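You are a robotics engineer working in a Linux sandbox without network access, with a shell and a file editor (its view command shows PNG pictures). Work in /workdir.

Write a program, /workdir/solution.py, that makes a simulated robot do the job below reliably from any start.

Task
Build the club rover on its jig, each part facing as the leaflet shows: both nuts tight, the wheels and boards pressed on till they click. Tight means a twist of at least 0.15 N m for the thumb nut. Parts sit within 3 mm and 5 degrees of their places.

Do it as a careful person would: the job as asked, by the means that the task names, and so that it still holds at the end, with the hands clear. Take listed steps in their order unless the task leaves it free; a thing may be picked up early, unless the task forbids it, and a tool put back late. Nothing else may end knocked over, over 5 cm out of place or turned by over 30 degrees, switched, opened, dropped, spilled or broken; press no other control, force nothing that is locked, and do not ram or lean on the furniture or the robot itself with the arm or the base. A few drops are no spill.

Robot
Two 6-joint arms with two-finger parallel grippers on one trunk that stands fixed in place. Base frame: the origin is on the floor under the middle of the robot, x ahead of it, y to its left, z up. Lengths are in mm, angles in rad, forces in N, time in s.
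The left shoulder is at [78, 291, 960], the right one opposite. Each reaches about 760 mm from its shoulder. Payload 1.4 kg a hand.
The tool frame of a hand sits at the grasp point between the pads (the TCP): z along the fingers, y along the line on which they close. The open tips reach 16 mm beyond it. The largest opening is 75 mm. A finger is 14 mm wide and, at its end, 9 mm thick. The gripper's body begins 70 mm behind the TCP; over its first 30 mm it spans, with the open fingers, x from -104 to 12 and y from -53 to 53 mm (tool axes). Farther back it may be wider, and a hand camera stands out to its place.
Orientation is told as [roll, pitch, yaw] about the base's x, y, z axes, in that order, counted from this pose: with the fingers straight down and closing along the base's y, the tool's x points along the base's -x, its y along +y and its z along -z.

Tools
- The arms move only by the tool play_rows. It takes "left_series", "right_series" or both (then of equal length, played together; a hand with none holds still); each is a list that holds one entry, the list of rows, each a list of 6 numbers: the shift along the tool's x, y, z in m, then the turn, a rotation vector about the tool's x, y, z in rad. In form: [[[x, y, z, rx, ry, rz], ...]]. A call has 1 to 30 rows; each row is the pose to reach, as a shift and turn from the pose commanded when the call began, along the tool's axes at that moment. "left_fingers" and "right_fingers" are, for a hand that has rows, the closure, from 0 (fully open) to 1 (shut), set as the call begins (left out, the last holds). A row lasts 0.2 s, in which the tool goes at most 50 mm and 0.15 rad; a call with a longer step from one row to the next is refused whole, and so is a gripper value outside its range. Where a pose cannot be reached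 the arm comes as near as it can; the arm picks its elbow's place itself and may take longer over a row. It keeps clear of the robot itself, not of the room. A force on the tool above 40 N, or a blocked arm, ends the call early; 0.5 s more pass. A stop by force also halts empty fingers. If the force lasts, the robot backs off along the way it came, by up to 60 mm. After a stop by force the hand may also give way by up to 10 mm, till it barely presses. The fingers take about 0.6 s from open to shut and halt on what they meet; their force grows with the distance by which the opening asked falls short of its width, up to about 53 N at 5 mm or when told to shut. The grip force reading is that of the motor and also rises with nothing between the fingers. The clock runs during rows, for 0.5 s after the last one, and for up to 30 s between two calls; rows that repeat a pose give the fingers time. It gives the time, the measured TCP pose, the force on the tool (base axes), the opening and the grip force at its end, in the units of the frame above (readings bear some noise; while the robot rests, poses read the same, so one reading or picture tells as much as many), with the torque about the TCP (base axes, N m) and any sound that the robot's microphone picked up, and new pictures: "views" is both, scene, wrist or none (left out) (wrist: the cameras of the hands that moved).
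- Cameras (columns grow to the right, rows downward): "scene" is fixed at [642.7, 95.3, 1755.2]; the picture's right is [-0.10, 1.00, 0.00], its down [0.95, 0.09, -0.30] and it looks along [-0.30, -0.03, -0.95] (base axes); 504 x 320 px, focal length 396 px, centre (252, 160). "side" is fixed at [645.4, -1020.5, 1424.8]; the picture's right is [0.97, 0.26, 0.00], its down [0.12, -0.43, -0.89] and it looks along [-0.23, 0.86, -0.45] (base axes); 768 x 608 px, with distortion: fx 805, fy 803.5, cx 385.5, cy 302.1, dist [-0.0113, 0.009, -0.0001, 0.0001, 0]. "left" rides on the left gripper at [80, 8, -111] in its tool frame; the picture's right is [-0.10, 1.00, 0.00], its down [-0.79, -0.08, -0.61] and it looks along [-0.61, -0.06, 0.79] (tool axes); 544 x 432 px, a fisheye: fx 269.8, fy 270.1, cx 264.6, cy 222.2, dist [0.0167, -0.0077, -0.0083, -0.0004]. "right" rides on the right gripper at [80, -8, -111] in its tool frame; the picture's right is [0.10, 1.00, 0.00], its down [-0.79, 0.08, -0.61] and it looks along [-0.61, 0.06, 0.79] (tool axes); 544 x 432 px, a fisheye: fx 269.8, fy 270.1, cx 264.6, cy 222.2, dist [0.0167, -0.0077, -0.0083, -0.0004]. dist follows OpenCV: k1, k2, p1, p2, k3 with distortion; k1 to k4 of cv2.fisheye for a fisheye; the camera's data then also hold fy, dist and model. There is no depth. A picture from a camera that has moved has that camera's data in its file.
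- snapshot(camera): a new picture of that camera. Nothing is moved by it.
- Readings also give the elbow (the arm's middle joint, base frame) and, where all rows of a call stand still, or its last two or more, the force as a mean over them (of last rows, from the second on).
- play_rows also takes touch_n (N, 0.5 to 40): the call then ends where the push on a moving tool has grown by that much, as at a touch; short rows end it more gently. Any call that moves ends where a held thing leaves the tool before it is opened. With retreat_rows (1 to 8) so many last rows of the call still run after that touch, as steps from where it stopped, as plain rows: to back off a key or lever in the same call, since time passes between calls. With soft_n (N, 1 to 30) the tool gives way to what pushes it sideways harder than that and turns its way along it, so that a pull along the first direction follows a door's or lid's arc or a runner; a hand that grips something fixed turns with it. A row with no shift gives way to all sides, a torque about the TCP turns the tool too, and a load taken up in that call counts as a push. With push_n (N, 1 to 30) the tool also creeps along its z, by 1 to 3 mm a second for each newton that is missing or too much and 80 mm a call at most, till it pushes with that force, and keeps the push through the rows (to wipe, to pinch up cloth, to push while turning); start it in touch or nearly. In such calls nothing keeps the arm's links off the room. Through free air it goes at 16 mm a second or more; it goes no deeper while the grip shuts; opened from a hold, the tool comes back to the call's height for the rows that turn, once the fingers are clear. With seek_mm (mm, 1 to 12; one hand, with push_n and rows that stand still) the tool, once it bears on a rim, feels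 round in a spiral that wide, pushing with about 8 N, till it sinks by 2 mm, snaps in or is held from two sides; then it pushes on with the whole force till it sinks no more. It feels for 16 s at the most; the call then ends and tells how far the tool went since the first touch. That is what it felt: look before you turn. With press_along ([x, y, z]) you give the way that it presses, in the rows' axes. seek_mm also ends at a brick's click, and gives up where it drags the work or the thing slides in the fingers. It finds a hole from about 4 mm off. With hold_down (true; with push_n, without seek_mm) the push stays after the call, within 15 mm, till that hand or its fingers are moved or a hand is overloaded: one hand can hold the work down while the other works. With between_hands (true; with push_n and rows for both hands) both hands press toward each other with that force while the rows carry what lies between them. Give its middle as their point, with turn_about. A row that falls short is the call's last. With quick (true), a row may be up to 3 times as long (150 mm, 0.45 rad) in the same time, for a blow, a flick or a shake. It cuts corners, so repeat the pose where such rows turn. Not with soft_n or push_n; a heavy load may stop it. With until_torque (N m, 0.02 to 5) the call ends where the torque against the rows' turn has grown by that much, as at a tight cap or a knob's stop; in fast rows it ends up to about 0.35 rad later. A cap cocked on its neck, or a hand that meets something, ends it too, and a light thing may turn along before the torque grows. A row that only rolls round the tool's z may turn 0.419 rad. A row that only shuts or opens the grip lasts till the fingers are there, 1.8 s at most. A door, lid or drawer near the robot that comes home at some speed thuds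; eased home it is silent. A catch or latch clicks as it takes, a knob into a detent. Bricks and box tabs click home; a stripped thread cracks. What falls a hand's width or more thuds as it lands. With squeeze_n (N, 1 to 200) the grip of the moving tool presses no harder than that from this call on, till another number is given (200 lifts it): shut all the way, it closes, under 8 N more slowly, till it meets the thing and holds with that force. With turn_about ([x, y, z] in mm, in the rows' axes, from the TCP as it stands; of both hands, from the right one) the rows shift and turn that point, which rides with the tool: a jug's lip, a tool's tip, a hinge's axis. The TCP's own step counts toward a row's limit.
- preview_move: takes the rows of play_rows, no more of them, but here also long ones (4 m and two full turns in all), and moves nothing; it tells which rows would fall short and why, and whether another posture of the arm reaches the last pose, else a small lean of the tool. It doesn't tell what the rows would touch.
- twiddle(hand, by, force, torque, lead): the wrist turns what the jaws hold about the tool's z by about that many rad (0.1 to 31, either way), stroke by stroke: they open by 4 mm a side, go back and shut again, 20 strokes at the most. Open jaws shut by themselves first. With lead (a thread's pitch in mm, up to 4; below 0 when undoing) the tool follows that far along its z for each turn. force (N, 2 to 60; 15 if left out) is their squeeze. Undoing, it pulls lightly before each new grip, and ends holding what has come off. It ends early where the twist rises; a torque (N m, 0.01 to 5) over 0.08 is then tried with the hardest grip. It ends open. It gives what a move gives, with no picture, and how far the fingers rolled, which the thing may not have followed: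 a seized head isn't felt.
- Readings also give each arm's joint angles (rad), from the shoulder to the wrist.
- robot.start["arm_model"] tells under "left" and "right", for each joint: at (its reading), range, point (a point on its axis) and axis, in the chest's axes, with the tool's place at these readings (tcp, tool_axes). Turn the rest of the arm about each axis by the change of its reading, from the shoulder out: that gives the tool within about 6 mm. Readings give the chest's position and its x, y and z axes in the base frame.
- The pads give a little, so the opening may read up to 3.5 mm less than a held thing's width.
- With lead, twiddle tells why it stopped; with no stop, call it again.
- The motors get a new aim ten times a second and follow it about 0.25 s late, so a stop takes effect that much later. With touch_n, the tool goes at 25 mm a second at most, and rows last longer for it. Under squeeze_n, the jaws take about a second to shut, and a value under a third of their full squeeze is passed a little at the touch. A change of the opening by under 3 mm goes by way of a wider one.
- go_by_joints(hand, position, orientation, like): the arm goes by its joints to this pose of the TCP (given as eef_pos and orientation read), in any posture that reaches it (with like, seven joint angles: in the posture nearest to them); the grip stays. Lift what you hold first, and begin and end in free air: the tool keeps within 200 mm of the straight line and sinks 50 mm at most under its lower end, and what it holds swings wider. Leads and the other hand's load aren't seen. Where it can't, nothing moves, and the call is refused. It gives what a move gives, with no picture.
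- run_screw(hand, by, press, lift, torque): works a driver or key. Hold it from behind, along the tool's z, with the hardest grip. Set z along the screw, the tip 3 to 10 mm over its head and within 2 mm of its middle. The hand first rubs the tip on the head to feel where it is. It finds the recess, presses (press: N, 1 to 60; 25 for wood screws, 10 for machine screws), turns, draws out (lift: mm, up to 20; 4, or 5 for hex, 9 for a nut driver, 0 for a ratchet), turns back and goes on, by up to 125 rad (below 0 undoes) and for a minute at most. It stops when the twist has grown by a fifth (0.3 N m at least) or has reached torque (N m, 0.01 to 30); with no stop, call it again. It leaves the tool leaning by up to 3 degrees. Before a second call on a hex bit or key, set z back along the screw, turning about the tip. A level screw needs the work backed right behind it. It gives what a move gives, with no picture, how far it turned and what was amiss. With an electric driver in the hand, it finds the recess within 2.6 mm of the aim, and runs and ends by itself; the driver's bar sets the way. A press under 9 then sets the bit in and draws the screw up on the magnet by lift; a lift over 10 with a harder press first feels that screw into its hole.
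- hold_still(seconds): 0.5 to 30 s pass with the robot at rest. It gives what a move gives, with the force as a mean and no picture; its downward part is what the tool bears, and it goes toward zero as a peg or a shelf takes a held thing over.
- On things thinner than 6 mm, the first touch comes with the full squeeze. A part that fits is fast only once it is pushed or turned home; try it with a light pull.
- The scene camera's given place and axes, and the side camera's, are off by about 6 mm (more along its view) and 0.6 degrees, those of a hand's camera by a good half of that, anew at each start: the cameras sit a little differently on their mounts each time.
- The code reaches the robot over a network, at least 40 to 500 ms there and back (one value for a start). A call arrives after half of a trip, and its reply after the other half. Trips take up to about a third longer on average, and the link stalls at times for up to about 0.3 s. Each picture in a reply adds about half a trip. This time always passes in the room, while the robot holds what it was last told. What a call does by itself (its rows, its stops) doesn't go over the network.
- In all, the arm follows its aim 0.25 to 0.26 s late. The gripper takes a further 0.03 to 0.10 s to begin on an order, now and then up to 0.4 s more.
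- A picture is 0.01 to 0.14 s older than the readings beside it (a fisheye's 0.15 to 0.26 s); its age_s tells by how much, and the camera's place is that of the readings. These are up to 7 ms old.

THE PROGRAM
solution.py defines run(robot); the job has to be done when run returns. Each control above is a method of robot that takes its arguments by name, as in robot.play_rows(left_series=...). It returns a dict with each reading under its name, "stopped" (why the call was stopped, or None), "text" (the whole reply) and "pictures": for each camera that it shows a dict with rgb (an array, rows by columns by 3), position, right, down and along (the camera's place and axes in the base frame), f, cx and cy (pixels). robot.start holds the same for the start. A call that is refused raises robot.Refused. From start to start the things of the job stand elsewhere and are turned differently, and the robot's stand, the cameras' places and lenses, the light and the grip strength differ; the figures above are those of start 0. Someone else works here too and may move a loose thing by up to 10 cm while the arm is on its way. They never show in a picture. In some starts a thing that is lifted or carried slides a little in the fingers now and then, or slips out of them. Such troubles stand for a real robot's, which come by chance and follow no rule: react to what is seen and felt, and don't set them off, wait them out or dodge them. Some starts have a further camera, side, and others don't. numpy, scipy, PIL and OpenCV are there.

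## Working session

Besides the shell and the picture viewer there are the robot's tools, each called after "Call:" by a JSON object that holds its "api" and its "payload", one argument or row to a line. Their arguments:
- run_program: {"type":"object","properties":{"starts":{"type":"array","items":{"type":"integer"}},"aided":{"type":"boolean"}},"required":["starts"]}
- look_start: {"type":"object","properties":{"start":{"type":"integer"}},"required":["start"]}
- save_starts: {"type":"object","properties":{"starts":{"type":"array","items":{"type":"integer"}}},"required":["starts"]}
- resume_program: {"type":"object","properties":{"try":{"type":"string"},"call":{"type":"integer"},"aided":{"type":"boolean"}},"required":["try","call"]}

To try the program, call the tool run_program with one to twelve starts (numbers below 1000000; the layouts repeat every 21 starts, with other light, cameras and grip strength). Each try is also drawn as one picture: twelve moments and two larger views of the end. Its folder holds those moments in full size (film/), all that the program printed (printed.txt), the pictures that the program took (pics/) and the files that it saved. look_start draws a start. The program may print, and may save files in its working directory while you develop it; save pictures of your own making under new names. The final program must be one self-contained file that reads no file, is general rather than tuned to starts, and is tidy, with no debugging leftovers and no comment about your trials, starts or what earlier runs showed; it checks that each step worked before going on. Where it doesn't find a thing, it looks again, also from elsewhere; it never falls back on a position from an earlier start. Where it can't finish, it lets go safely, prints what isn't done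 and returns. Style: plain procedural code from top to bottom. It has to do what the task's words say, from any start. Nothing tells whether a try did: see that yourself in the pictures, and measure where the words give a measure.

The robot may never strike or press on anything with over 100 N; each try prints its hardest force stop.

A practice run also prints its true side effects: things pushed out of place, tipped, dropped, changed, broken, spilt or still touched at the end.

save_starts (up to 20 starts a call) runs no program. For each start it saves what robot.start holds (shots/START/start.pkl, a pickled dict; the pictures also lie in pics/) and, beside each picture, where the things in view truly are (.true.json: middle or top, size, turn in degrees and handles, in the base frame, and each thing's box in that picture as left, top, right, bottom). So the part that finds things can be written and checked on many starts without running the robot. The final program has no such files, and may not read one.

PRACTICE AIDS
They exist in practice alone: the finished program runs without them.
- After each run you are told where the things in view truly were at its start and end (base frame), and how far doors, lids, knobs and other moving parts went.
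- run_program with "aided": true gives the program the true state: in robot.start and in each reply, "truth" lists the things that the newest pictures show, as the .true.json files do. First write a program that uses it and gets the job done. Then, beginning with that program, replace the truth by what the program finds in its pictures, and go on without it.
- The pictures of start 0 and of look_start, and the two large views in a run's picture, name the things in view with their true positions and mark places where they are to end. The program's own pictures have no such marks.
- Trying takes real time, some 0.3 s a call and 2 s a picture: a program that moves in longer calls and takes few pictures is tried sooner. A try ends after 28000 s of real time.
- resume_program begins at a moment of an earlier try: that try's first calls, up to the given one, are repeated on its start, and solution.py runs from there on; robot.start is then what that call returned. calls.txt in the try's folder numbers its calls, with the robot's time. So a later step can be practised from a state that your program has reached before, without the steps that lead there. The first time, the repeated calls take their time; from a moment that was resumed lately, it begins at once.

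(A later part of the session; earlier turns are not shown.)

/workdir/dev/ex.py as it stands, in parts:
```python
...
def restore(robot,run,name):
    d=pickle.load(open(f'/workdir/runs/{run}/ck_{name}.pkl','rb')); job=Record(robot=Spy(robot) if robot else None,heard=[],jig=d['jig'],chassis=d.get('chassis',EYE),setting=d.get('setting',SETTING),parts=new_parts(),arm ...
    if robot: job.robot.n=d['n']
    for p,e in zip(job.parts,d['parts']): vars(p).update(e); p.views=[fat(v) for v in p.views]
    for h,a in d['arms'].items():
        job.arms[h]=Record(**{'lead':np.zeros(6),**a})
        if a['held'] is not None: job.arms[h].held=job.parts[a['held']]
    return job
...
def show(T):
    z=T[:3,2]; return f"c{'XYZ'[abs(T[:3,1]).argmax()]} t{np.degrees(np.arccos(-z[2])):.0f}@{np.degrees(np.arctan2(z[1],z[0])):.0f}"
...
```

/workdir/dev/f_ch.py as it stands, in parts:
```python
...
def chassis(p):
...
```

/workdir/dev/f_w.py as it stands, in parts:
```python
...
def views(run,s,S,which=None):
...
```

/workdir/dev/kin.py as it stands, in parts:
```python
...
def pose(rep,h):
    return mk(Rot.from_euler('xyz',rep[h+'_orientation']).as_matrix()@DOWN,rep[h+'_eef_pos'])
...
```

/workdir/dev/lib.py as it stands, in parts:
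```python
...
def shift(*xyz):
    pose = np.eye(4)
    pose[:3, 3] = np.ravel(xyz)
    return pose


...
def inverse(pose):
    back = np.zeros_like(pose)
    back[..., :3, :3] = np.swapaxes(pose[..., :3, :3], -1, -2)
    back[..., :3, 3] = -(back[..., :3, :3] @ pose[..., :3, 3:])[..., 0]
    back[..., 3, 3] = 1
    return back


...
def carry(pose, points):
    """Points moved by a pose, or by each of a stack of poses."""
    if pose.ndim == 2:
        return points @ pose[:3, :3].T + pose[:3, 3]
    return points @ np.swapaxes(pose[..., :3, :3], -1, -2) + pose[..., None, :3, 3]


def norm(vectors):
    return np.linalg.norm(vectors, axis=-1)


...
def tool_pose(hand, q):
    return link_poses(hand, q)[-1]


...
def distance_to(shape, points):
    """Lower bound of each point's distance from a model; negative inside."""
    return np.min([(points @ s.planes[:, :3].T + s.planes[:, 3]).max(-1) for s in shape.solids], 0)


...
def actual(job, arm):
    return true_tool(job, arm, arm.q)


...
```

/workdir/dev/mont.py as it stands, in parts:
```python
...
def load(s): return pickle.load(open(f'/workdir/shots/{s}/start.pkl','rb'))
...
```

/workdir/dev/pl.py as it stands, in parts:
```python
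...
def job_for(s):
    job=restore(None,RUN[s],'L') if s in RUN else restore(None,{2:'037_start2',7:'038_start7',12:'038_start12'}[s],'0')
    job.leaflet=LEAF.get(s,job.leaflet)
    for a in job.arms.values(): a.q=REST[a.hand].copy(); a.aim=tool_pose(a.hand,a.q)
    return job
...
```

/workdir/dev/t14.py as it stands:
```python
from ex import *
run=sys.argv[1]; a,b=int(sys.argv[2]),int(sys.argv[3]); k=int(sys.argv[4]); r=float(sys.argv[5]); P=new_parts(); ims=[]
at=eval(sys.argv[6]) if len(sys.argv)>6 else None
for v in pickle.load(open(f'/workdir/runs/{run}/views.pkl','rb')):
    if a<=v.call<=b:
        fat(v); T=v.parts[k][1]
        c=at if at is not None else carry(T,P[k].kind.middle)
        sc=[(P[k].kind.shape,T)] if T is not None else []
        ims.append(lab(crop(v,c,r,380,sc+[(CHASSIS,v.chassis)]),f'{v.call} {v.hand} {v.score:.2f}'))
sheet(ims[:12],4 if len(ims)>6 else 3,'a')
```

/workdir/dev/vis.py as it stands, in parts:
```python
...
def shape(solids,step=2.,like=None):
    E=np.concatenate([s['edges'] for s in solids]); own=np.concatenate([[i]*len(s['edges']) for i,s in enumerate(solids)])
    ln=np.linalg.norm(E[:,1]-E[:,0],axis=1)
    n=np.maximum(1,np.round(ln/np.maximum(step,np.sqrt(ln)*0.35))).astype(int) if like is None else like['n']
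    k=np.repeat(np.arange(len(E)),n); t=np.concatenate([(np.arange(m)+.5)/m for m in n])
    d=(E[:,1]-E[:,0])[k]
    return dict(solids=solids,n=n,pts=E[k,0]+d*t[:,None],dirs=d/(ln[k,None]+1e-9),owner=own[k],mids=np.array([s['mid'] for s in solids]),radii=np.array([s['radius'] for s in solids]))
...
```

```bash
cd /workdir/dev; export OMP_NUM_THREADS=1 OPENBLAS_NUM_THREADS=1; cat > t35.py <<'E'
from ex import *
T=pickle.load(open(f'/workdir/runs/{sys.argv[1]}/trace.pkl','rb')); a,b=int(sys.argv[2]),int(sys.argv[3])
for e in T:
    if a<=e.n<=b: print(e.n,f'{e.t:.0f}',e.who[:20].ljust(20),e.actual[:3,3].round(1),show(e.actual),'q',e.q.round(2),'aim-q',(e.aim-e.q).round(2),'g',e.gap,'F',e.w[:3].round(0))
E
python3 t35.py 046_start246 368 402; sed -n '/^def joint_angles/,/^def /p;/^def link_poses/,/^def /p;/^JOINT/p;/^ARM_FOOT/p' src/a_geom.py
```

```text
370 927 travel<park<tighten  [ 234.3 -621.9 1109.2] cY t30@-3 q [-0.9  -0.15  1.45  1.25 -0.   -0.  ] aim-q [-0. -0. -0.  0.  0.  0.] g 37.7 F [ 1.  1. -0.]
371 930 travel<travel_to<tig [ 24.7  23.7 856.7] cX t45@84 q [-0.56  1.13  0.68  1.09 -0.75 -1.1 ] aim-q [-0.    0.01 -0.01  0.01 -0.   -0.  ] g 37.9 F [ 1.  0. -0.]
373 933 creep<tighten<build_ [ 24.8  37.2 839.6] cX t46@85 q [-0.54  1.17  0.67  1.04 -0.75 -1.07] aim-q [ 0.    0.01 -0.01  0.    0.01  0.01] g 37.9 F [-0. -1.  1.]
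374 935 creep<hover<stroke   [ 24.7  46.8 827.1] cX t45@85 q [-0.52  1.2   0.64  1.03 -0.73 -1.04] aim-q [ 0.    0.   -0.   -0.01  0.01  0.  ] g 37.9 F [-9. -3. -1.]
375 936 creep<hover<stroke   [ 25.2  47.1 827.8] cX t45@85 q [-0.52  1.2   0.64  1.03 -0.73 -1.04] aim-q [ 0.    0.    0.   -0.01  0.01 -0.  ] g 37.9 F [-3. -1. -0.]
376 938 stay<stroke<tighten  [ 25.7  47.3 826.6] cX t45@85 q [-0.52  1.2   0.65  1.01 -0.73 -1.04] aim-q [ 0.    0.01 -0.01  0.01  0.   -0.  ] g 21.3 F [ 3. -0.  0.]
377 944 stroke<tighten<build [  9.1  54.4 809.8] cY t42@-38 q [-0.22  1.2   0.7   1.02  0.68  1.09] aim-q [ 0.01 -0.01 -0.01 -0.02  0.01  0.  ] g 21.2 F [-13. -11.  -0.]
378 947 stroke<tighten<build [ 21.5  47.8 821.1] cX t44@86 q [-0.52  1.21  0.65  1.03 -0.72 -1.04] aim-q [-0.   -0.01 -0.   -0.02 -0.   -0.  ] g 38.4 F [17.  3. -1.]
379 948 creep<hover<stroke   [ 25.5  48.9 827. ] cX t45@84 q [-0.52  1.19  0.67  1.   -0.72 -1.04] aim-q [-0.    0.01 -0.02  0.01 -0.01 -0.01] g 38.4 F [-5. -1. -2.]
380 950 stay<stroke<tighten  [ 26.9  48.7 827.2] cX t45@84 q [-0.52  1.19  0.67  0.99 -0.73 -1.04] aim-q [-0.    0.01 -0.03  0.02 -0.   -0.01] g 21.3 F [-0.  1. -0.]
381 956 stroke<tighten<build [ 11.7  54.3 810.9] cY t43@-39 q [-0.22  1.22  0.66  1.04  0.69  1.1 ] aim-q [ 0.01 -0.03  0.02 -0.04  0.   -0.  ] g 21.3 F [-10.  -8.   0.]
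382 959 stroke<tighten<build [ 22.6  48.3 820.9] cX t44@86 q [-0.52  1.22  0.62  1.04 -0.73 -1.04] aim-q [-0.   -0.02  0.01 -0.02 -0.   -0.01] g 38.1 F [16.  2.  0.]
383 960 creep<hover<stroke   [ 27.6  49.9 832.2] cX t45@84 q [-0.52  1.2   0.64  1.02 -0.73 -1.05] aim-q [-0.   -0.01  0.01 -0.01 -0.   -0.  ] g 38.1 F [-1. -0. -0.]
384 962 creep<hover<stroke   [ 27.   49.1 830.5] cX t45@84 q [-0.52  1.19  0.66  1.   -0.73 -1.05] aim-q [-0.    0.   -0.01  0.01  0.   -0.  ] g 38.1 F [1. 1. 1.]
385 964 stay<stroke<tighten  [ 27.7  48.8 832.2] cX t45@84 q [-0.52  1.2   0.63  1.03 -0.73 -1.05] aim-q [-0.   -0.01  0.02 -0.02  0.    0.  ] g 21.3 F [-6. -0. -0.]
386 970 stroke<tighten<build [ 12.   54.  816.3] cY t43@-38 q [-0.22  1.19  0.7   1.01  0.7   1.08] aim-q [ 0.01  0.   -0.01 -0.01 -0.    0.01] g 21.4 F [-10.  -8.   0.]
387 973 stroke<tighten<build [ 22.7  46.9 825.1] cX t45@85 q [-0.52  1.2   0.65  1.02 -0.73 -1.04] aim-q [-0.   -0.   -0.01 -0.01 -0.   -0.01] g 38.2 F [-0.  0.  0.]
388 974 creep<hover<stroke   [ 24.5  46.7 825.6] cX t45@85 q [-0.52  1.21  0.64  1.03 -0.73 -1.04] aim-q [-0.   -0.01  0.01 -0.02 -0.   -0.01] g 38.2 F [ 5.  1. -0.]
389 976 creep<hover<stroke   [ 29.   47.4 832.7] cX t45@83 q [-0.52  1.18  0.67  0.99 -0.73 -1.04] aim-q [-0.    0.01 -0.02  0.01 -0.   -0.  ] g 38.2 F [20.  4. -1.]
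390 977 stay<stroke<tighten  [ 28.5  47.7 831.2] cX t45@84 q [-0.52  1.19  0.66  1.   -0.73 -1.04] aim-q [-0.    0.   -0.01  0.01 -0.   -0.  ] g 21.6 F [-2. -0. -0.]
391 983 stroke<tighten<build [ 10.7  53.7 813.2] cY t43@-38 q [-0.22  1.2   0.7   1.01  0.7   1.09] aim-q [ 0.   -0.01 -0.02 -0.02  0.01  0.  ] g 21.6 F [10.  6.  0.]
392 986 stroke<tighten<build [ 23.5  47.  822.8] cX t45@86 q [-0.52  1.21  0.64  1.03 -0.73 -1.04] aim-q [-0.   -0.02  0.   -0.02 -0.   -0.  ] g 38.5 F [-1. -0. -1.]
393 987 creep<hover<stroke   [ 28.4  48.7 831.1] cX t45@84 q [-0.52  1.19  0.65  1.01 -0.73 -1.04] aim-q [-0. -0. -0.  0. -0. -0.] g 38.5 F [-2. -1. -0.]
394 989 creep<hover<stroke   [ 28.2  48.  831.6] cX t45@84 q [-0.52  1.19  0.66  1.   -0.73 -1.04] aim-q [-0.    0.   -0.01  0.01 -0.   -0.  ] g 38.5 F [15.  3. -0.]
395 990 stay<stroke<tighten  [ 27.7  48.1 831. ] cX t45@84 q [-0.52  1.19  0.65  1.01 -0.73 -1.04] aim-q [-0. -0. -0.  0. -0. -0.] g 21.3 F [-3. -0. -0.]
396 996 stroke<tighten<build [ 10.3  54.1 813.4] cY t43@-38 q [-0.22  1.2   0.7   1.02  0.7   1.09] aim-q [ 0.   -0.01 -0.01 -0.03  0.01  0.  ] g 21.2 F [-6. -5. -1.]
397 1000 stroke<tighten<build [ 22.6  47.1 823.5] cX t45@86 q [-0.52  1.2   0.65  1.03 -0.73 -1.04] aim-q [-0.   -0.01 -0.01 -0.01 -0.01 -0.  ] g 38.3 F [15.  3.  1.]
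398 1001 creep<hover<stroke   [ 24.8  48.8 824.3] cX t45@85 q [-0.52  1.21  0.63  1.03 -0.74 -1.04] aim-q [-0.   -0.02  0.01 -0.01  0.   -0.  ] g 38.3 F [ 7.  1. -0.]
399 1002 creep<hover<stroke   [ 26.5  48.1 828.9] cX t45@85 q [-0.52  1.21  0.63  1.03 -0.73 -1.05] aim-q [-0.   -0.02  0.02 -0.02  0.    0.  ] g 38.3 F [ 2.  1. -1.]
400 1004 stay<stroke<tighten  [ 27.1  48.1 829.1] cX t45@85 q [-0.52  1.21  0.63  1.03 -0.73 -1.05] aim-q [-0.   -0.02  0.02 -0.02  0.    0.  ] g 21.1 F [4. 1. 0.]
401 1010 stroke<tighten<build [ 10.5  53.9 811. ] cY t43@-38 q [-0.22  1.2   0.71  1.01  0.7   1.09] aim-q [ 0.   -0.01 -0.02 -0.02  0.01 -0.  ] g 21.1 F [-11.  -9.   1.]
402 1013 stroke<tighten<build [ 25.1  45.9 827.4] cX t45@85 q [-0.52  1.2   0.64  1.03 -0.72 -1.04] aim-q [-0.   -0.02  0.02 -0.03 -0.01 -0.  ] g 38.2 F [13.  3.  1.]
ARM_FOOT = {"left": np.array([60.0, 300, 960]), "right": np.array([60.0, -300, 960])}
JOINT_LOW = np.array([-2.5, -1.535, 0.035, -1.535, -1.535, -2.059])
JOINT_HIGH = np.array([2.5, 2.059, 3.054, 1.535, 1.535, 2.059])
def link_poses(hand, q):
    """Upper arm, forearm, both wrist links and tool at these joint angles."""
    upper = shift(ARM_FOOT[hand]) @ turn(2, q[..., 0]) @ shift(SHOULDER, 0, 0) @ turn(1, q[..., 1])
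    fore = upper @ shift(0, 0, UPPER_ARM) @ turn(1, q[..., 2] - np.pi / 2)
    wrist = fore @ shift(FOREARM) @ turn(1, q[..., 3] + np.pi / 2)
    flange = wrist @ shift(0, 0, WRIST) @ turn(0, q[..., 4])
    return upper, fore, wrist, flange, flange @ turn(2, q[..., 5]) @ shift(HAND)


def tool_pose(hand, q):
def joint_angles(hand, tool):
    """Joint angles for tool poses, and the room left to the nearest limit (negative: out of reach)."""
    x, z = tool[..., :3, 0], tool[..., :3, 2]
    centre = tool[..., :3, 3] - HAND[0] * x - HAND[2] * z - ARM_FOOT[hand]
    swing = np.arctan2(centre[..., 1], centre[..., 0])
    cos, sin = np.cos(swing), np.sin(swing)
    pitch = np.arctan2(-z[..., 2], z[..., 0] * cos + z[..., 1] * sin)
    lean = np.arcsin(np.clip(z[..., 0] * sin - z[..., 1] * cos, -1, 1))
    out = np.hypot(centre[..., 0], centre[..., 1]) - SHOULDER - WRIST * np.cos(pitch)
    up = centre[..., 2] + WRIST * np.sin(pitch)
    span, fore = np.hypot(out, up), np.hypot(FOREARM[0], FOREARM[2])
    bend = np.arccos(np.clip((span ** 2 - UPPER_ARM ** 2 - fore ** 2) / (2 * UPPER_ARM * fore), -1, 1))
    shoulder = np.arctan2(out, up) - np.arctan2(fore * np.sin(bend), UPPER_ARM + fore * np.cos(bend))
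    elbow = bend + np.arctan2(FOREARM[2], FOREARM[0])
    level = np.stack([-np.sin(pitch) * cos, -np.sin(pitch) * sin, -np.cos(pitch)], -1)
    roll = np.arctan2((np.cross(level, x) * z).sum(-1), (level * x).sum(-1))
    q = np.stack([swing, shoulder, elbow, pitch - shoulder - elbow + np.pi / 2, lean, roll], -1)
    room = np.minimum(q - JOINT_LOW, JOINT_HIGH - q).min(-1)
    return q, np.minimum(room, (UPPER_ARM + fore - span) / 100)


def read_pose(reply, hand):
```

```bash
cd /workdir/dev; export OMP_NUM_THREADS=1 OPENBLAS_NUM_THREADS=1; python3 tr.py 046_start246 371 404; sed -n '372,404p' /workdir/runs/046_start246/calls.txt | cut -c1-200; ls /workdir/runs/046_start246/film
```

```text
ref left [ 24.7  23.7 856.7] cX t45@84
371 930 travel<travel_to<tighten           at [0. 0. 0. 0. 0. 0.] free [-0.7 -1.8 -8.6] cmd [-1.  -0.7 -5. ] g 37.9 F [ 1.  0. -0.]
373 933 creep<tighten<build_in             at [  0.2  13.5 -17.1   0.3   0.5   0.2] free [ 0.2  0.6 -2.7] cmd [-0.5  0.1 -5.8] g 37.9 F [-0. -1.  1.]
374 935 creep<hover<stroke                 at [  0.1  23.1 -29.6  -0.2   1.3  -0.1] free [1.3 1.1 2.2] cmd [ 0.6  0.8 -2.1] g 37.9 F [-9. -3. -1.]
375 936 creep<hover<stroke                 at [  0.5  23.4 -28.8  -0.2   1.2  -0.2] free [0.8 0.8 1.5] cmd [ 0.7  1.  -1.8] g 37.9 F [-3. -1. -0.]
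376 938 stay<stroke<tighten                at [  1.   23.6 -30.   -0.3   0.8  -0.1] free [-0.   0.2  2. ] cmd [ 0.2  0.7 -0.6] g 21.3 F [ 3. -0.  0.]
377 944 stroke<tighten<build_in            at [ -15.6   30.7  -46.9   -4.1    2.2 -119.9] free [ 5.9  5.4 12.5] cmd [ 6.1  6.  10.6] g 21.2 F [-13. -11.  -0.]
378 947 stroke<tighten<build_in            at [ -3.2  24.1 -35.5  -0.9   2.   -0.1] free [4.5 0.  8.2] cmd [4.8 0.6 5.5] g 38.4 F [17.  3. -1.]
379 948 creep<hover<stroke                 at [  0.9  25.2 -29.7  -0.4   0.5  -0.2] free [ 0.5 -1.1  2.1] cmd [ 2.6 -0.5  2.7] g 38.4 F [-5. -1. -2.]
380 950 stay<stroke<tighten                at [  2.2  25.  -29.4  -0.2   0.2  -0.2] free [-1.1 -0.4  0.9] cmd [ 1.2 -0.3  2.5] g 21.3 F [-0.  1. -0.]
381 956 stroke<tighten<build_in            at [ -13.    30.6  -45.8   -3.7    1.6 -120.3] free [1.6 5.6 7.9] cmd [3.5 6.1 9.3] g 21.3 F [-10.  -8.   0.]
382 959 stroke<tighten<build_in            at [ -2.   24.6 -35.8  -0.6   2.    0. ] free [ 3.4 -0.5  8.2] cmd [ 5.6 -0.4  9.8] g 38.1 F [16.  2.  0.]
383 960 creep<hover<stroke                 at [  2.9  26.2 -24.5   0.1   0.    0.3] free [-1.6 -2.  -3.4] cmd [ 2.  -2.2  1.5] g 38.1 F [-1. -0. -0.]
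384 962 creep<hover<stroke                 at [  2.3  25.4 -26.1   0.1   0.    0.2] free [-1.  -1.2 -1.8] cmd [ 1.9 -2.3  1.6] g 38.1 F [1. 1. 1.]
385 964 stay<stroke<tighten                at [  3.1  25.2 -24.5   0.1   0.2   0.2] free [-1.3 -0.4 -2.6] cmd [ 1.1 -2.1 -0. ] g 21.3 F [-6. -0. -0.]
386 970 stroke<tighten<build_in            at [ -12.6   30.3  -40.4   -3.4    1.1 -119.5] free [0.9 7.6 1.1] cmd [3.1 6.4 3.6] g 21.4 F [-10.  -8.   0.]
387 973 stroke<tighten<build_in            at [ -1.9  23.2 -31.5  -0.4   1.7  -0.2] free [3.3 0.9 3.6] cmd [ 5.7 -0.7  6.2] g 38.2 F [-0.  0.  0.]
388 974 creep<hover<stroke                 at [ -0.1  23.1 -31.1  -0.4   1.4  -0.2] free [1.5 1.1 2.9] cmd [ 5.2 -0.1  7. ] g 38.2 F [ 5.  1. -0.]
389 976 creep<hover<stroke                 at [  4.4  23.7 -24.    0.1  -0.5  -0.1] free [-3.   0.4 -4.2] cmd [ 1.3 -0.3  1.2] g 38.2 F [20.  4. -1.]
390 977 stay<stroke<tighten                at [  3.8  24.  -25.5   0.   -0.2  -0. ] free [-1.1 -0.1 -0.8] cmd [ 1.9 -0.6  2.7] g 21.6 F [-2. -0. -0.]
391 983 stroke<tighten<build_in            at [ -14.    30.   -43.5   -3.5    1.1 -120.1] free [ 5.8  7.3 10.4] cmd [ 8.3  7.3 13.6] g 21.6 F [10.  6.  0.]
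392 986 stroke<tighten<build_in            at [ -1.2  23.3 -33.9  -0.5   1.6   0.1] free [2.5 0.9 5.7] cmd [5.5 0.3 9.2] g 38.5 F [-1. -0. -1.]
393 987 creep<hover<stroke                 at [  3.8  25.  -25.6   0.   -0.1  -0. ] free [-2.4 -0.9 -2.8] cmd [ 1.5 -1.1  3. ] g 38.5 F [-2. -1. -0.]
394 989 creep<hover<stroke                 at [  3.5  24.3 -25.1   0.   -0.1  -0. ] free [-2.2 -0.1 -3.3] cmd [ 0.7 -0.8  1.2] g 38.5 F [15.  3. -0.]
395 990 stay<stroke<tighten                at [  3.   24.4 -25.7  -0.1   0.1   0. ] free [-0.7 -0.2 -1.3] cmd [ 1.2 -0.8  1.8] g 21.3 F [-3. -0. -0.]
396 996 stroke<tighten<build_in            at [ -14.4   30.5  -43.3   -3.6    1.4 -120. ] free [ 7.   7.2 10.6] cmd [ 8.7  6.9 13.1] g 21.2 F [-6. -5. -1.]
397 1000 stroke<tighten<build_in            at [ -2.1  23.4 -33.2  -0.5   1.7  -0. ] free [3.4 0.8 4.8] cmd [5.3 0.1 7.8] g 38.3 F [15.  3.  1.]
398 1001 creep<hover<stroke                 at [  0.1  25.1 -32.4  -0.1   1.3   0.1] free [ 1.2 -0.9  3.7] cmd [ 4.5 -1.3  8.7] g 38.3 F [ 7.  1. -0.]
399 1002 creep<hover<stroke                 at [  1.8  24.5 -27.8  -0.    0.7   0.2] free [-0.5 -0.3 -0.9] cmd [ 3.3 -1.1  5.7] g 38.3 F [ 2.  1. -1.]
400 1004 stay<stroke<tighten                at [  2.4  24.4 -27.6  -0.    0.5   0.3] free [-0.9 -0.1 -0.7] cmd [ 2.6 -1.   5.6] g 21.1 F [4. 1. 0.]
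401 1010 stroke<tighten<build_in            at [ -14.2   30.3  -45.7   -3.5    1.3 -120.1] free [5.3 7.2 9.2] cmd [ 8.5  7.1 15.2] g 21.1 F [-11.  -9.   1.]
402 1013 stroke<tighten<build_in            at [  0.4  22.3 -29.3  -0.6   1.2  -0.3] free [0.9 1.9 0.6] cmd [4.4 1.  6.8] g 38.2 F [13.  3.  1.]
403 1014 stay<stroke<tighten                at [  6.1  26.6 -19.1   1.5  -0.5   0.2] free [-5.1 -3.1 -9.8] cmd [-1.3 -3.3 -3.4] g 0.2 F [12.  2.  2.]
404 1016 stay<recover<set_back              at [  6.   25.7 -19.2   1.   -0.7   0.3] free [-5.1 -2.3 -9.7] cmd [-1.2 -2.5 -3.3] g 20.1 F [2. 1. 1.]
372 931.3 s snapshot
373 933.3 s play_rows
374 935.0 s play_rows
375 936.4 s play_rows
376 937.9 s play_rows
377 943.7 s play_rows
378 946.7 s play_rows
379 948.4 s play_rows
380 949.9 s play_rows
381 955.8 s play_rows
382 958.9 s play_rows
383 960.5 s play_rows
384 962.0 s play_rows
385 963.5 s play_rows
386 969.7 s play_rows
387 972.7 s play_rows
388 974.2 s play_rows
389 975.7 s play_rows
390 977.2 s play_rows
391 982.8 s play_rows
392 985.8 s play_rows
393 987.3 s play_rows
394 988.8 s play_rows
395 990.3 s play_rows
396 996.4 s play_rows
397 999.5 s play_rows
398 1001.0 s play_rows
399 1002.4 s play_rows
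400 1003.9 s play_rows
401 1010.0 s play_rows
402 1013.0 s play_rows
403 1014.5 s play_rows
404 1016.0 s play_rows
00_0s.png
01_58s.png
02_134s.png
03_216s.png
04_345s.png
05_478s.png
06_746s.png
07_977s.png
08_1203s.png
09_1478s.png
10_1731s.png
11_2028s.png
```

```bash
cd /workdir/dev; for r in 038 044 045; do python3 sm.py $r 2>/dev/null| grep -E 'wheel|=='; done; for r in /workdir/runs/038* /workdir/runs/045*; do awk '/^## .* wheel/{p=1} /^## (contr|line|sonar)/{p=0} p&&/hover|push/' $r/log.txt | cut -c1-200; done
```

```text
== 038_start12
left wheel left 56 cY t21@8 cY t25@36 2.9 t 899 - + p2.0 END0.78 [0.8 0.8 1.6]
right wheel right 56 cY t8@87 cY t15@89 1.4 t 965 + p5.0 END0.79 [1.3 0.6 1.3]
== 038_start7
left wheel left 56 cY t7@127 cY t5@178 1.2 t 772 + p2.0 END0.77 [1.5 1.4 2.8]
right wheel right 56 cY t41@175 cY t40@180 2.0 t 809 + p3.5 END0.65 [1. 1. 0.4]
== 044_start216
== 045_start231
left wheel left 56 cY t25@-14 cY t38@-47 1.5 t 741 + p2.0 END0.72 [0.6 1.2 1. ]
right wheel left 56 cY t27@25 cY t29@-30 1.9 t 773 + p2.0 END0.64 [-0.6 0.8 1.9] c
== 045_start234
left wheel left 16 cX t49@91 cX t45@90 7.6 t 886 + p3.5 END0.69 [-0.2 1.5 0.7] >> 377 ['heard: pop']
right wheel right 56 cY t20@174 cY t25@-145 1.4 t 929 + p2.0 END0.6 [0.2 1.2 1.1] c
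  hover [-10.8   0.1  -0.9   0.1   0.1  -0. ]  [-5.2  1.2  3.1]  [-5.2  1.3  2.4]  [-5.2  0.9  2.9]  [-5.1  0.2  2.6]  [-5.3  0.6  2.4]  [-5.2  0.5  2.2]  [-5.3  1.4  1.2]  [-5.4 -3.6  6.1]  False
  hover [-10.6   0.1   1.2   0.   -0.2   0. ]  [-1.8 -1.9 -0.7]  True
 >> 393 ['heard: snap']   push 2.0 [ 1.5 -1.4 -0.2] snap
  hover [11.3 -0.5 -1.6 -0.1  0.  -0.3]  [ 4.1 -0.3  2.1]  [ 4.3 -0.2  1.2]  [ 1.4 -0.3  0.6]  True
  push 2.0 [-2.2 -0.4  2.9]  push 3.5 [-3.9  0.2  3.6] >> 423 ['heard: snap']   push 5.0 [-5.1  0.1  3.5] snap
  hover [-12.2   0.7   0.7  -0.1   0.    0.1]  [-0.3  0.4 -1.1]  True
 >> 318 ['heard: snap']   push 2.0 [ 2.5  1.4 -0.2] snap
  hover [10.8  0.1  0.4 -0.1  0.1 -0.2]  [4.6 2.6 5.1]  [5.1 2.4 2.9]  [5.1 0.6 1.4]  [ 3.7  0.  -0.2]  True
  push 2.0 [-1.9  0.7  0.3] >> 345 ['heard: snap']   push 3.5 [-4.   0.3  0.7] snap
  hover [-9.2  0.3 -0.   0.2 -0.2 -0.1]  [-0.   0.3 -0.8]  True
 >> 329 ['heard: snap']   push 2.0 [ 2.4  0.2 -0.8] snap
  hover [ 9.2 -0.5 -2.4 -0.3  0.2 -0.1]  [-0.8  0.6  0.1]  True
 >> 353 ['heard: snap']   push 2.0 [-3.2  1.2  0.3] snap
  hover [-10.9  -0.1   0.4  -0.   -0.1   0.1]  [-2.3  0.4  0.8]  True
  push 2.0 [ 5.   0.8 -0.1] >> 376 ['heard: snap']   push 3.5 [ 5.9  0.5 -0.1] snap
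  hover [11.  -0.6 -0.6 -0.5 -0.1  0.2]  [3.9 1.7 0.2]  [ 3.5  0.3 -1.4]  [ 3.5  0.3 -1.4]  [ 3.4  0.2 -1.4]  [3.6 0.8 2.1]  True
 >> 403 ['heard: snap']   push 2.0 [-2.9 -0.2 -0.6] snap
```

```bash
cd /workdir/dev; export OMP_NUM_THREADS=1 OPENBLAS_NUM_THREADS=1; cat > t36.py <<'E'
from ex import *
import glob
for r in sorted(glob.glob('/workdir/runs/04[56]_*')):
    T=pickle.load(open(r+'/trace.pkl','rb')); d=np.array([norm((e.cmd-e.free)[:3,3]) for e in T if e.who.startswith('creep')])
    print(r[-12:],np.percentile(d,[50,75,90,95,98,100]).round(1))
from pl import job_for
for s in range(21):
    job=job_for(s)
    for p in job.parts:
        way_in=shift(-p.way*np.linspace(0,p.stroke+14,6)[:,None])@job.chassis@p.home
        for o in job.parts:
            if o is not p and o.pose is not None:
                d=distance_to(p.kind.shape,carry(inverse(way_in),carry(o.pose,o.kind.shape.points[::7]))).min()
                if d<25: print(s,p.name,'<-',o.name,d.round(1),o.pose[:3,3].round())
E
python3 t36.py
```

```text
045_start231 [2.1 3.5 4.4 5.1 5.7 6.1]
045_start234 [ 2.8  3.7  5.7  7.1 11.  15.7]
046_start237 [ 3.5  7.2 32.2 61.  80.3 88.5]
046_start246 [ 3.   5.   7.1  8.7 38.4 47. ]Traceback (most recent call last):
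  File "/workdir/dev/t36.py", line 10, in <module>
    way_in=shift(-p.way*np.linspace(0,p.stroke+14,6)[:,None])@job.chassis@p.home
           ~~~~~^^^^^^^^^^^^^^^^^^^^^^^^^^^^^^^^^^^^^^^^^^^^^
  File "/workdir/dev/lib.py", line 31, in shift
    pose[:3, 3] = np.ravel(xyz)
    ~~~~^^^^^^^
ValueError: could not broadcast input array from shape (18,) into shape (3,)
```

```bash
cd /workdir/dev; export OMP_NUM_THREADS=1 OPENBLAS_NUM_THREADS=1; sed -i 's/way_in=shift(-p.way\*np.linspace(0,p.stroke+14,6)\[:,None\])@job.chassis@p.home/way_in=between(p.home,shift(-p.way*(p.stroke+14))@p.home,6)/' t36.py; python3 t36.py | tail -n +5; python3 - <<'E'
from ex import *
T=pickle.load(open('/workdir/runs/046_start246/trace.pkl','rb'))
print([(e.n,e.who[6:25],round(norm((e.cmd-e.free)[:3,3]))) for e in T if norm((e.cmd-e.free)[:3,3])>14])
E
sed -n 1,201p src/a_geom.py
```

```text
1 line sensor <- right thumb nut 20.2 [ -69. -116.  757.]
4 line sensor <- sonar 17.7 [  67. -140.  762.]
6 right motor <- sonar 19.7 [103.  72. 762.]
6 right wheel <- sonar -6.0 [103.  72. 762.]
10 left wheel <- right thumb nut 16.0 [-114.   23.  756.]
13 right wheel <- controller 15.0 [107. 129. 764.]
14 line sensor <- battery holder 10.9 [ -56. -145.  760.]
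17 right wheel <- controller 15.5 [ 54. 134. 764.]
20 line sensor <- sonar 3.1 [ -12. -115.  762.]
[(184, 'hover<feel_in', 16), (185, 'hover<feel_in', 26), (186, 'feel_in<put_in', 37), (187, 'feel_in<put_in', 37), (188, 'feel_in<put_in', 37), (189, 'feel_in<put_in', 37), (190, 'feel_in<put_in', 37), (191, 'feel_in<put_in', 37), (192, 'put_in<move_part', 37), (195, 'hover<feel_in', 47), (196, 'hover<feel_in', 46), (197, 'hover<feel_in', 45), (198, 'hover<feel_in', 44), (199, 'feel_in<put_in', 43), (200, 'push_home<put_in', 43), (201, 'put_in<move_part', 43), (202, 'elease<put_in', 43), (203, 'release<put_in', 43), (204, 'release<put_in', 39), (207, '<park<way_to', 17), (491, 'troke<tighten', 17), (492, 'ecover<set_back', 17), (494, 'draw_back<recover', 17)]
"""Builds the club rover on its jig.

Lengths are in mm. Poses are 4 x 4 matrices in the jig frame unless said otherwise: its origin lies on the
floor under the middle of the chassis, x runs along the wheels' axle, y toward the leaflet and z up.
"""
import time
from contextlib import suppress
from functools import lru_cache
from types import SimpleNamespace as Record

import cv2
import numpy as np
from scipy.ndimage import gaussian_filter
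from scipy.spatial import ConvexHull
from scipy.spatial.transform import Rotation

HANDS = ("left", "right")
OTHER = {"left": "right", "right": "left"}
EYE = np.eye(4)
UP = np.array([0, 0, 1.0])


class Trouble(Exception):
    """A step did not work out as planned."""


# ---------------------------------------------------------------- poses

def shift(*xyz):
    pose = np.eye(4)
    pose[:3, 3] = np.ravel(xyz)
    return pose


def turn(axis, angle):
    """Pose (or stack of poses) turned about a coordinate axis."""
    angle = np.asarray(angle, float)
    pose = np.zeros(angle.shape + (4, 4))
    i, j = (axis + 1) % 3, (axis + 2) % 3
    pose[..., axis, axis] = pose[..., 3, 3] = 1
    pose[..., i, i] = pose[..., j, j] = np.cos(angle)
    pose[..., j, i] = np.sin(angle)
    pose[..., i, j] = -np.sin(angle)
    return pose


def pose_of(axes, place):
    pose = shift(place)
    pose[:3, :3] = axes
    return pose


def inverse(pose):
    back = np.zeros_like(pose)
    back[..., :3, :3] = np.swapaxes(pose[..., :3, :3], -1, -2)
    back[..., :3, 3] = -(back[..., :3, :3] @ pose[..., :3, 3:])[..., 0]
    back[..., 3, 3] = 1
    return back


def from_step(step):
    """Pose from a shift and a rotation vector."""
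    return pose_of(Rotation.from_rotvec(step[3:]).as_matrix(), step[:3])


def to_step(pose):
    return np.concatenate([pose[..., :3, 3], Rotation.from_matrix(pose[..., :3, :3]).as_rotvec()], -1)


def carry(pose, points):
    """Points moved by a pose, or by each of a stack of poses."""
    if pose.ndim == 2:
        return points @ pose[:3, :3].T + pose[:3, 3]
    return points @ np.swapaxes(pose[..., :3, :3], -1, -2) + pose[..., None, :3, 3]


def norm(vectors):
    return np.linalg.norm(vectors, axis=-1)


def unit(vector):
    return vector / (norm(vector)[..., None] + 1e-12)


def apart(a, b):
    """Distance and angle (degrees) between two poses."""
    step = to_step(inverse(a) @ b)
    return norm(step[..., :3]), np.degrees(norm(step[..., 3:]))


# ---------------------------------------------------------------- the arms' geometry (robot's base frame)

ARM_FOOT = {"left": np.array([60.0, 300, 960]), "right": np.array([60.0, -300, 960])}
SHOULDER, UPPER_ARM, FOREARM, WRIST, HAND = 20.0, 264.0, (245.0, 0, 60.0), 74.0, (44.0, 0, 166.3)
JOINT_LOW = np.array([-2.5, -1.535, 0.035, -1.535, -1.535, -2.059])
JOINT_HIGH = np.array([2.5, 2.059, 3.054, 1.535, 1.535, 2.059])
FINGERS_DOWN = np.diag([-1.0, 1, -1])


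def link_poses(hand, q):
    """Upper arm, forearm, both wrist links and tool at these joint angles."""
    upper = shift(ARM_FOOT[hand]) @ turn(2, q[..., 0]) @ shift(SHOULDER, 0, 0) @ turn(1, q[..., 1])
    fore = upper @ shift(0, 0, UPPER_ARM) @ turn(1, q[..., 2] - np.pi / 2)
    wrist = fore @ shift(FOREARM) @ turn(1, q[..., 3] + np.pi / 2)
    flange = wrist @ shift(0, 0, WRIST) @ turn(0, q[..., 4])
    return upper, fore, wrist, flange, flange @ turn(2, q[..., 5]) @ shift(HAND)


def tool_pose(hand, q):
    return link_poses(hand, q)[-1]


def joint_angles(hand, tool):
    """Joint angles for tool poses, and the room left to the nearest limit (negative: out of reach)."""
    x, z = tool[..., :3, 0], tool[..., :3, 2]
    centre = tool[..., :3, 3] - HAND[0] * x - HAND[2] * z - ARM_FOOT[hand]
    swing = np.arctan2(centre[..., 1], centre[..., 0])
    cos, sin = np.cos(swing), np.sin(swing)
    pitch = np.arctan2(-z[..., 2], z[..., 0] * cos + z[..., 1] * sin)
    lean = np.arcsin(np.clip(z[..., 0] * sin - z[..., 1] * cos, -1, 1))
    out = np.hypot(centre[..., 0], centre[..., 1]) - SHOULDER - WRIST * np.cos(pitch)
    up = centre[..., 2] + WRIST * np.sin(pitch)
    span, fore = np.hypot(out, up), np.hypot(FOREARM[0], FOREARM[2])
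    bend = np.arccos(np.clip((span ** 2 - UPPER_ARM ** 2 - fore ** 2) / (2 * UPPER_ARM * fore), -1, 1))
    shoulder = np.arctan2(out, up) - np.arctan2(fore * np.sin(bend), UPPER_ARM + fore * np.cos(bend))
    elbow = bend + np.arctan2(FOREARM[2], FOREARM[0])
    level = np.stack([-np.sin(pitch) * cos, -np.sin(pitch) * sin, -np.cos(pitch)], -1)
    roll = np.arctan2((np.cross(level, x) * z).sum(-1), (level * x).sum(-1))
    q = np.stack([swing, shoulder, elbow, pitch - shoulder - elbow + np.pi / 2, lean, roll], -1)
    room = np.minimum(q - JOINT_LOW, JOINT_HIGH - q).min(-1)
    return q, np.minimum(room, (UPPER_ARM + fore - span) / 100)


def read_pose(reply, hand):
    axes = Rotation.from_euler("xyz", reply[hand + "_orientation"]).as_matrix() @ FINGERS_DOWN
    return pose_of(axes, reply[hand + "_eef_pos"])


# ---------------------------------------------------------------- cameras

def camera_pose(picture):
    u, _, v = np.linalg.svd(np.array([picture["right"], picture["down"], picture["along"]]).T)
    return pose_of(u @ v, picture["position"])


def project(view, points):
    """Pixels of points given in the camera's axes."""
    x, y, z = points[..., 0], points[..., 1], points[..., 2]
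    if view.fisheye:
        radius = np.hypot(x, y) + 1e-9
        angle = np.arctan2(radius, z)
        scale = angle * np.polyval(view.bend, np.minimum(angle * angle, 1.9)) / radius
    else:
        z = np.maximum(z, 1)
        scale = np.polyval(view.bend, np.minimum((x * x + y * y) / (z * z), 1)) / z
    return np.stack([x * scale, y * scale], -1) * view.focal + view.centre


def rays(view, pixels):
    """Unit rays through pixels, in the camera's axes."""
    flat = (pixels - view.centre) / view.focal
    radius = norm(flat)[..., None] + 1e-9
    angle = radius
    for _ in range(4):
        angle = radius / np.polyval(view.bend, np.minimum(angle * angle, 1.9))
    if not view.fisheye:
        angle = np.arctan(angle)
    return np.concatenate([flat / radius * np.sin(angle), np.cos(angle)], -1)


def in_picture(view, pixels):
    inside = ((pixels > 3) & (pixels < np.array(view.rgb.shape[1::-1]) - 4)).all(-1)
    return inside & (norm(pixels - view.centre) < view.focal[0]) if view.fisheye else inside


def sample(image, pixels):
    """Values of an image at a 2-D array of pixels."""
    return cv2.remap(image, pixels.astype(np.float32), None, cv2.INTER_LINEAR, borderMode=cv2.BORDER_REPLICATE)


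def pixel_grid(view, pitch):
    rows, columns = view.rgb.shape[:2]
    grid = np.mgrid[pitch // 2:columns:pitch, pitch // 2:rows:pitch].reshape(2, -1).T
    return grid[in_picture(view, grid)]


def new_view(picture, pose):
    """A picture with its lens and the pose of its camera."""
    fisheye = picture.get("model") == "fisheye"
    k = list(picture["dist"]) if picture.get("dist") is not None else [0] * 5
    view = Record(rgb=picture["rgb"], pose=pose, fisheye=fisheye, near=[], hand=None,
                  bend=k[3::-1] + [1] if fisheye else [k[4], k[1], k[0], 1],
                  focal=np.array([picture["f"], picture.get("fy") or picture["f"]]),
                  centre=np.array([picture["cx"], picture["cy"]]) - 0.5)
    set_gain(view, np.ones(3))
    return view


def set_gain(view, gain):
    view.gain = np.float32(gain)
    view.image = cv2.GaussianBlur(view.rgb * view.gain, (0, 0), 0.6)
```

```bash
cd /workdir/dev; export OMP_NUM_THREADS=1 OPENBLAS_NUM_THREADS=1; python3 tr.py 046_start246 174 206;  grep -A12 '## clamp' /workdir/runs/046_start246/log.txt | cut -c1-300; python3 t14.py 046_start246 174 206 3 110
```

```text
ref left [-232.5  -81.1  782.1] cY t30@-2
174 426 creep<close_on<pick                at [0. 0. 0. 0. 0. 0.] free [3.2 1.3 1.9] cmd [3.3 0.9 1. ] g 35.4 F [-1. -1. -1.]
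175 428 creep<hover<close_on               at [10.7  1.2 -9.6  0.4 -0.   0.1] free [-0.5  0.1 -0.6] cmd [ 1.   0.2 -0.8] g 35.4 F [-2.  0.  1.]
176 430 stay<close_on<pick                 at [11.3  0.7 -9.9  0.7  0.1  0. ] free [-0.9  0.6 -0. ] cmd [ 0.4  0.7 -0.5] g 20.7 F [-2. -0.  1.]
177 431 follow<glide<pick                  at [10.6 -0.2 11.6  0.6  0.3 -0. ] free [-0.3  1.4  3.4] cmd [1.  1.5 3. ] g 20.7 F [ 0.  0. -2.]
ref left [ 32.2  51.7 824.3] cY t28@-1
178 434 travel<travel_to<put_in            at [0. 0. 0. 0. 0. 0.] free [ 4.   5.  14.1] cmd [ 5.7  4.1 12.7] g 20.7 F [ 0. -1. -0.]
ref right [  53.8  -69.7 1015.2] cX t55@75
180 441 travel<look_from<watch             at [0. 0. 0. 0. 0. 0.] free [-2.3  1.4 -3.5] cmd [ 0.2  0.9 -3.2] g 37.7 F [-0. -2.  1.]
ref left [ 47.2  58.1 853.2] cY t33@2
182 446 creep<hover<feel_in                at [0. 0. 0. 0. 0. 0.] free [-11.1  -2.8 -24.8] cmd [ -8.2  -0.5 -17.1] g 20.7 F [14.  7.  3.]
183 448 creep<hover<feel_in                at [-0.8 -0.1 -0.2 -0.4  0.  -0. ] free [-10.3  -2.6 -24.6] cmd [-12.5  -1.7 -27.9] g 20.7 F [10.  5.  6.]
184 450 creep<hover<feel_in                at [-1.9 -0.4 -4.3 -0.8  1.   0.1] free [ -9.2  -2.4 -20.6] cmd [-16.4  -2.9 -34.6] g 20.7 F [-11.  -6.   6.]
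185 452 creep<hover<feel_in                at [-1.3  0.6 -0.9 -0.5  0.2  0. ] free [ -9.8  -3.4 -23.9] cmd [-21.7  -5.2 -46.8] g 20.7 F [11.  4.  9.]
186 454 press<feel_in<put_in               at [-2.   0.2 -2.1 -0.5  0.4  0.1] free [-13.4  -4.8 -37.4] cmd [-31.1  -8.9 -69.9] g 20.7 F [ 2.  1. 15.]
187 456 press<feel_in<put_in               at [-2.2  0.  -2.3 -0.4  0.3  0.1] free [-14.3  -5.  -35.6] cmd [-32.   -9.  -68.2] g 20.7 F [-1. -2. 13.]
188 458 press<feel_in<put_in               at [-3.   0.1 -1.9 -0.3 -0.1  0.1] free [-17.5  -4.7 -35.9] cmd [-35.3  -8.9 -68.3] g 20.7 F [10.  4. 13.]
189 459 press<feel_in<put_in               at [-3.1 -0.5 -2.4 -0.3 -0.2  0.1] free [-15.9  -7.4 -35.5] cmd [-33.7 -11.5 -67.8] g 20.7 F [ 1.  1. 12.]
190 461 press<feel_in<put_in               at [-2.5  0.5 -2.6 -0.4  0.1  0.1] free [-16.1  -4.7 -35.3] cmd [-33.9  -8.8 -67.8] g 20.7 F [-4. -2. 13.]
191 463 press<feel_in<put_in               at [-3.3 -0.1 -2.2 -0.1 -0.3  0.1] free [-17.7  -6.3 -35.7] cmd [-35.5 -10.5 -67.9] g 20.7 F [ 4.  2. 13.]
192 465 creep<put_in<move_part             at [-1.   1.3 -2.2 -0.6  0.4  0.1] free [-10.1  -4.1 -18.6] cmd [-26.9  -7.7 -51.7] g 20.7 F [-13.  -8.   8.]
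195 469 creep<hover<feel_in                at [-12.7  -5.2 -23.4  -2.2   3.8  -0.1] free [3.1 3.4 2.1] cmd [-19.6  -2.3 -38.8] g 20.7 F [-5. -3.  8.]
196 471 creep<hover<feel_in                at [-11.7  -6.  -22.7  -1.7   3.7  -0. ] free [2.  4.1 1.3] cmd [-19.3  -0.1 -38.8] g 20.7 F [9. 4. 9.]
197 472 creep<hover<feel_in                at [-11.7  -4.5 -22.9  -1.7   3.4   0.1] free [2.  2.7 1.6] cmd [-18.3   0.4 -38.1] g 20.7 F [-4. -2.  8.]
198 474 creep<hover<feel_in                at [-11.4  -4.3 -23.1  -1.4   3.8   0.1] free [1.8 2.5 1.7] cmd [-17.6   1.4 -37.3] g 20.7 F [-3. -2.  7.]
199 476 press<feel_in<put_in               at [ -9.8  -2.2 -38.9  -0.7   3.3   0.4] free [-3.6 -1.2  3.2] cmd [-23.1  -1.6 -34.7] g 20.7 F [-6. -3. 10.]
200 478 press<push_home<put_in             at [-10.7  -2.4 -40.1  -1.    3.6   0.1] free [-4.  -2.  -5.8] cmd [-24.1  -2.8 -43.5] g 20.7 F [-5. -3.  8.]
201 479 relax<put_in<move_part             at [-10.1  -1.8 -39.9  -0.9   3.6   0.1] free [-0.6 -0.6 -0.2] cmd [-20.4  -1.2 -38.3] g 20.7 F [-16.  -9.   8.]
202 481 stay<release<put_in                at [ -9.2   4.4 -39.2  -0.2   2.8   0.6] free [-1.6 -6.8 -0.9] cmd [-21.3  -7.4 -39.1] g 44.7 F [-2. -1.  7.]
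203 482 creep<release<put_in               at [-11.7   6.  -38.5  -0.1   2.5   0.8] free [-4.4 -7.9  9. ] cmd [-23.6  -8.2 -28.9] g 44.7 F [15.  8.  3.]
204 484 creep<release<put_in               at [-36.6  -2.9 -40.5  -1.2   6.8   0.2] free [ 9.2  0.8 31. ] cmd [-11.1  -2.8  -2.1] g 44.7 F [ 8.  4. -0.]
## clamp left 22 cY t30@-1 cY t30@1 3.9 t 416.5
 refit 0.56 [1.   0.59 2.81] True [ 0.3  0.1 -0.   0.1  0.3  0.1] close [ 0.5 -0.1  0.6] gap 20.7 22
 [anew 0.07 0.51 1199 [ 4.69 18.08  2.34 -0.06  0.02  0.03]] grip 0.63 110 [ 0.1 -0.2  0.  -0.2 -0.2  0.1]
 watch 310 0.0 [-0.   0.8 -0.5] grip 0.34 206 [-3.1  1.  -2.  -0.2 -0.2  0.2]
  hover [10.4  3.7 35.6  1.2 -3.6 -0.2]  [ 9.7  3.2 34.5]  [ 9.4  3.1 34.3]  [ 8.8  3.2 34.4]  [ 8.6  2.6 33.9]  [ 9.2  3.6 33.9]  False
 [anew 0.05 0.48 1100 [ -5.85 -12.13  -3.58   0.04  -0.01  -0.02]] grip 0.58 212 [ 2.5 -0.9  2.1  0.7  0.7 -0.3]
  hover [-1.9 -2.6 12.7 -0.4  0.7  0. ]  [-0.2 -0.6 -3.4]  True
  push 2.0 [-1.1 -0.6 -4.4]
 END 0.62 [1.5 0.3 2.9] chassis [-0.2 -0.4  0.1] []
CKPT 4 206 t 484.2
 closely left thumb nut [-370.  -24.  749.] [0.43 2.99 1.23]
## left thumb nut left 22.7 cY t5@-163 cX t20@90 2.0 t 508.6
 refit 0.42 [1.   0.48 2.87] True [ 0.1  0.1 -0.  -0.6  0.8 -0.7] close [-0.8 -0.6 -0.6] gap 21.3 22.7
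```

View /workdir/v/a.png

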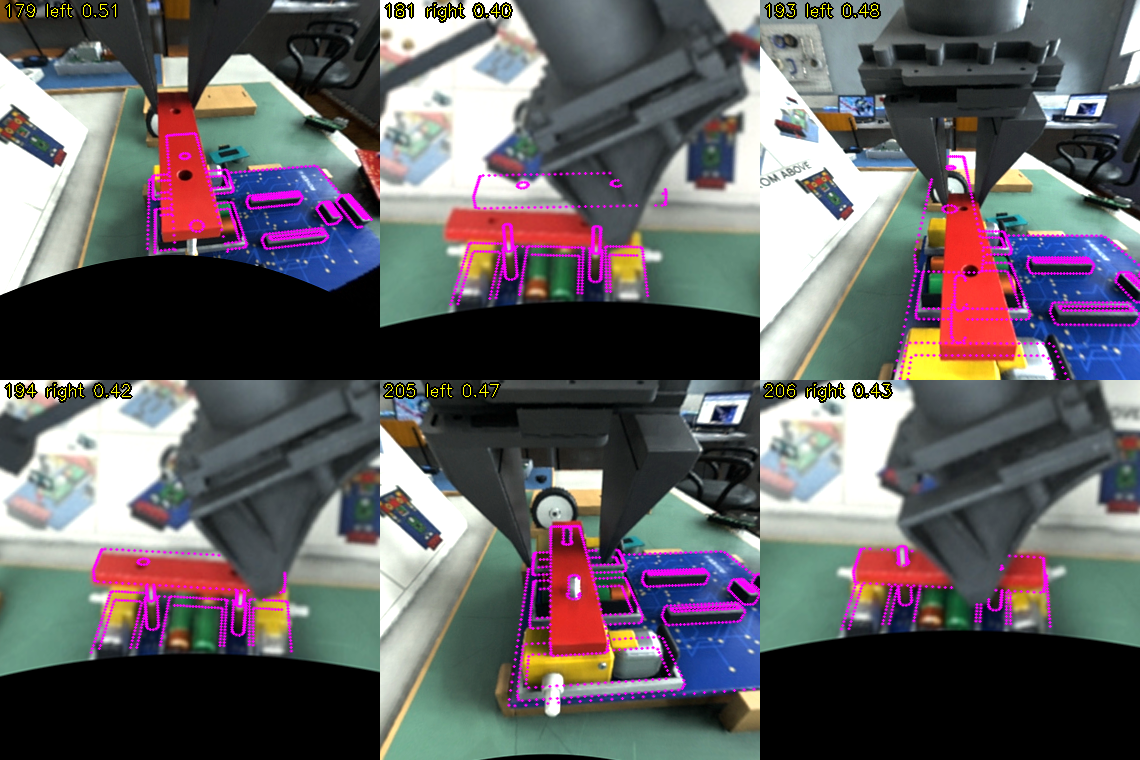

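```bash
cd /workdir/dev; export OMP_NUM_THREADS=1 OPENBLAS_NUM_THREADS=1; cat > t37.py <<'E'
from ex import *
import glob
for r in sorted(glob.glob('/workdir/runs/04[56]_*')):
    T=pickle.load(open(r+'/trace.pkl','rb')); V=pickle.load(open(r+'/views.pkl','rb')); rows=[]
    for v in V[12:]:
        e=[e for e in T if e.n<v.call and e.hand==v.hand][-1]
        if v.call-e.n>1: continue
        d=(tool_pose(v.hand,v.q)-tool_pose(v.hand,e.q))[:3,3]
        J=restore.__globals__ 
        upd=(v.tool-e.actual)[:3,3]
        rows.append((v.call,norm(d),abs(upd[2]-d[2]),d[2],(e.cmd-e.actual)[2,3],v.q[2],v.score))
    R=np.array(rows); print(r[-12:],len(R),'moved',np.percentile(R[:,1],[50,75,90,100]).round(1),'zupd',np.percentile(R[:,2],[50,75,90,100]).round(1))
    print(R[(R[:,1]>6)|(R[:,2]>4)].round(2))
E
python3 t37.py; ls /workdir/runs/046_start246/pics | head -3; cat /workdir/runs/046_start246/pics/179_left.json
```

```text
045_start231 77 moved [0.8 1.4 1.9 3.3] zupd [0.3 0.5 1.1 2.4]
[]
045_start234 99 moved [1.3 1.8 2.7 4.1] zupd [0.2 0.5 1.  2.9]
[]
046_start237 119 moved [ 0.9  1.2  1.7 11.7] zupd [0.4 0.7 1.  3.8]
[[144.     6.11   1.42   5.52   7.25   0.67   0.55]
 [255.    11.73   1.05  10.84   4.95   0.68   0.59]]
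046_start246 125 moved [1.3 1.7 2.3 9.4] zupd [ 0.3  0.7  1.2 24.5]
[[ 30.     1.19   4.44   0.35   1.18   2.2    0.45]
 [179.     9.37  24.51   8.28  12.67   0.51   0.51]
 [193.     0.67  21.7    0.   -51.72   0.59   0.48]]
000_left.json
000_left.png
000_right.jsoncat: /workdir/runs/046_start246/pics/179_left.json: No such file or directory
```

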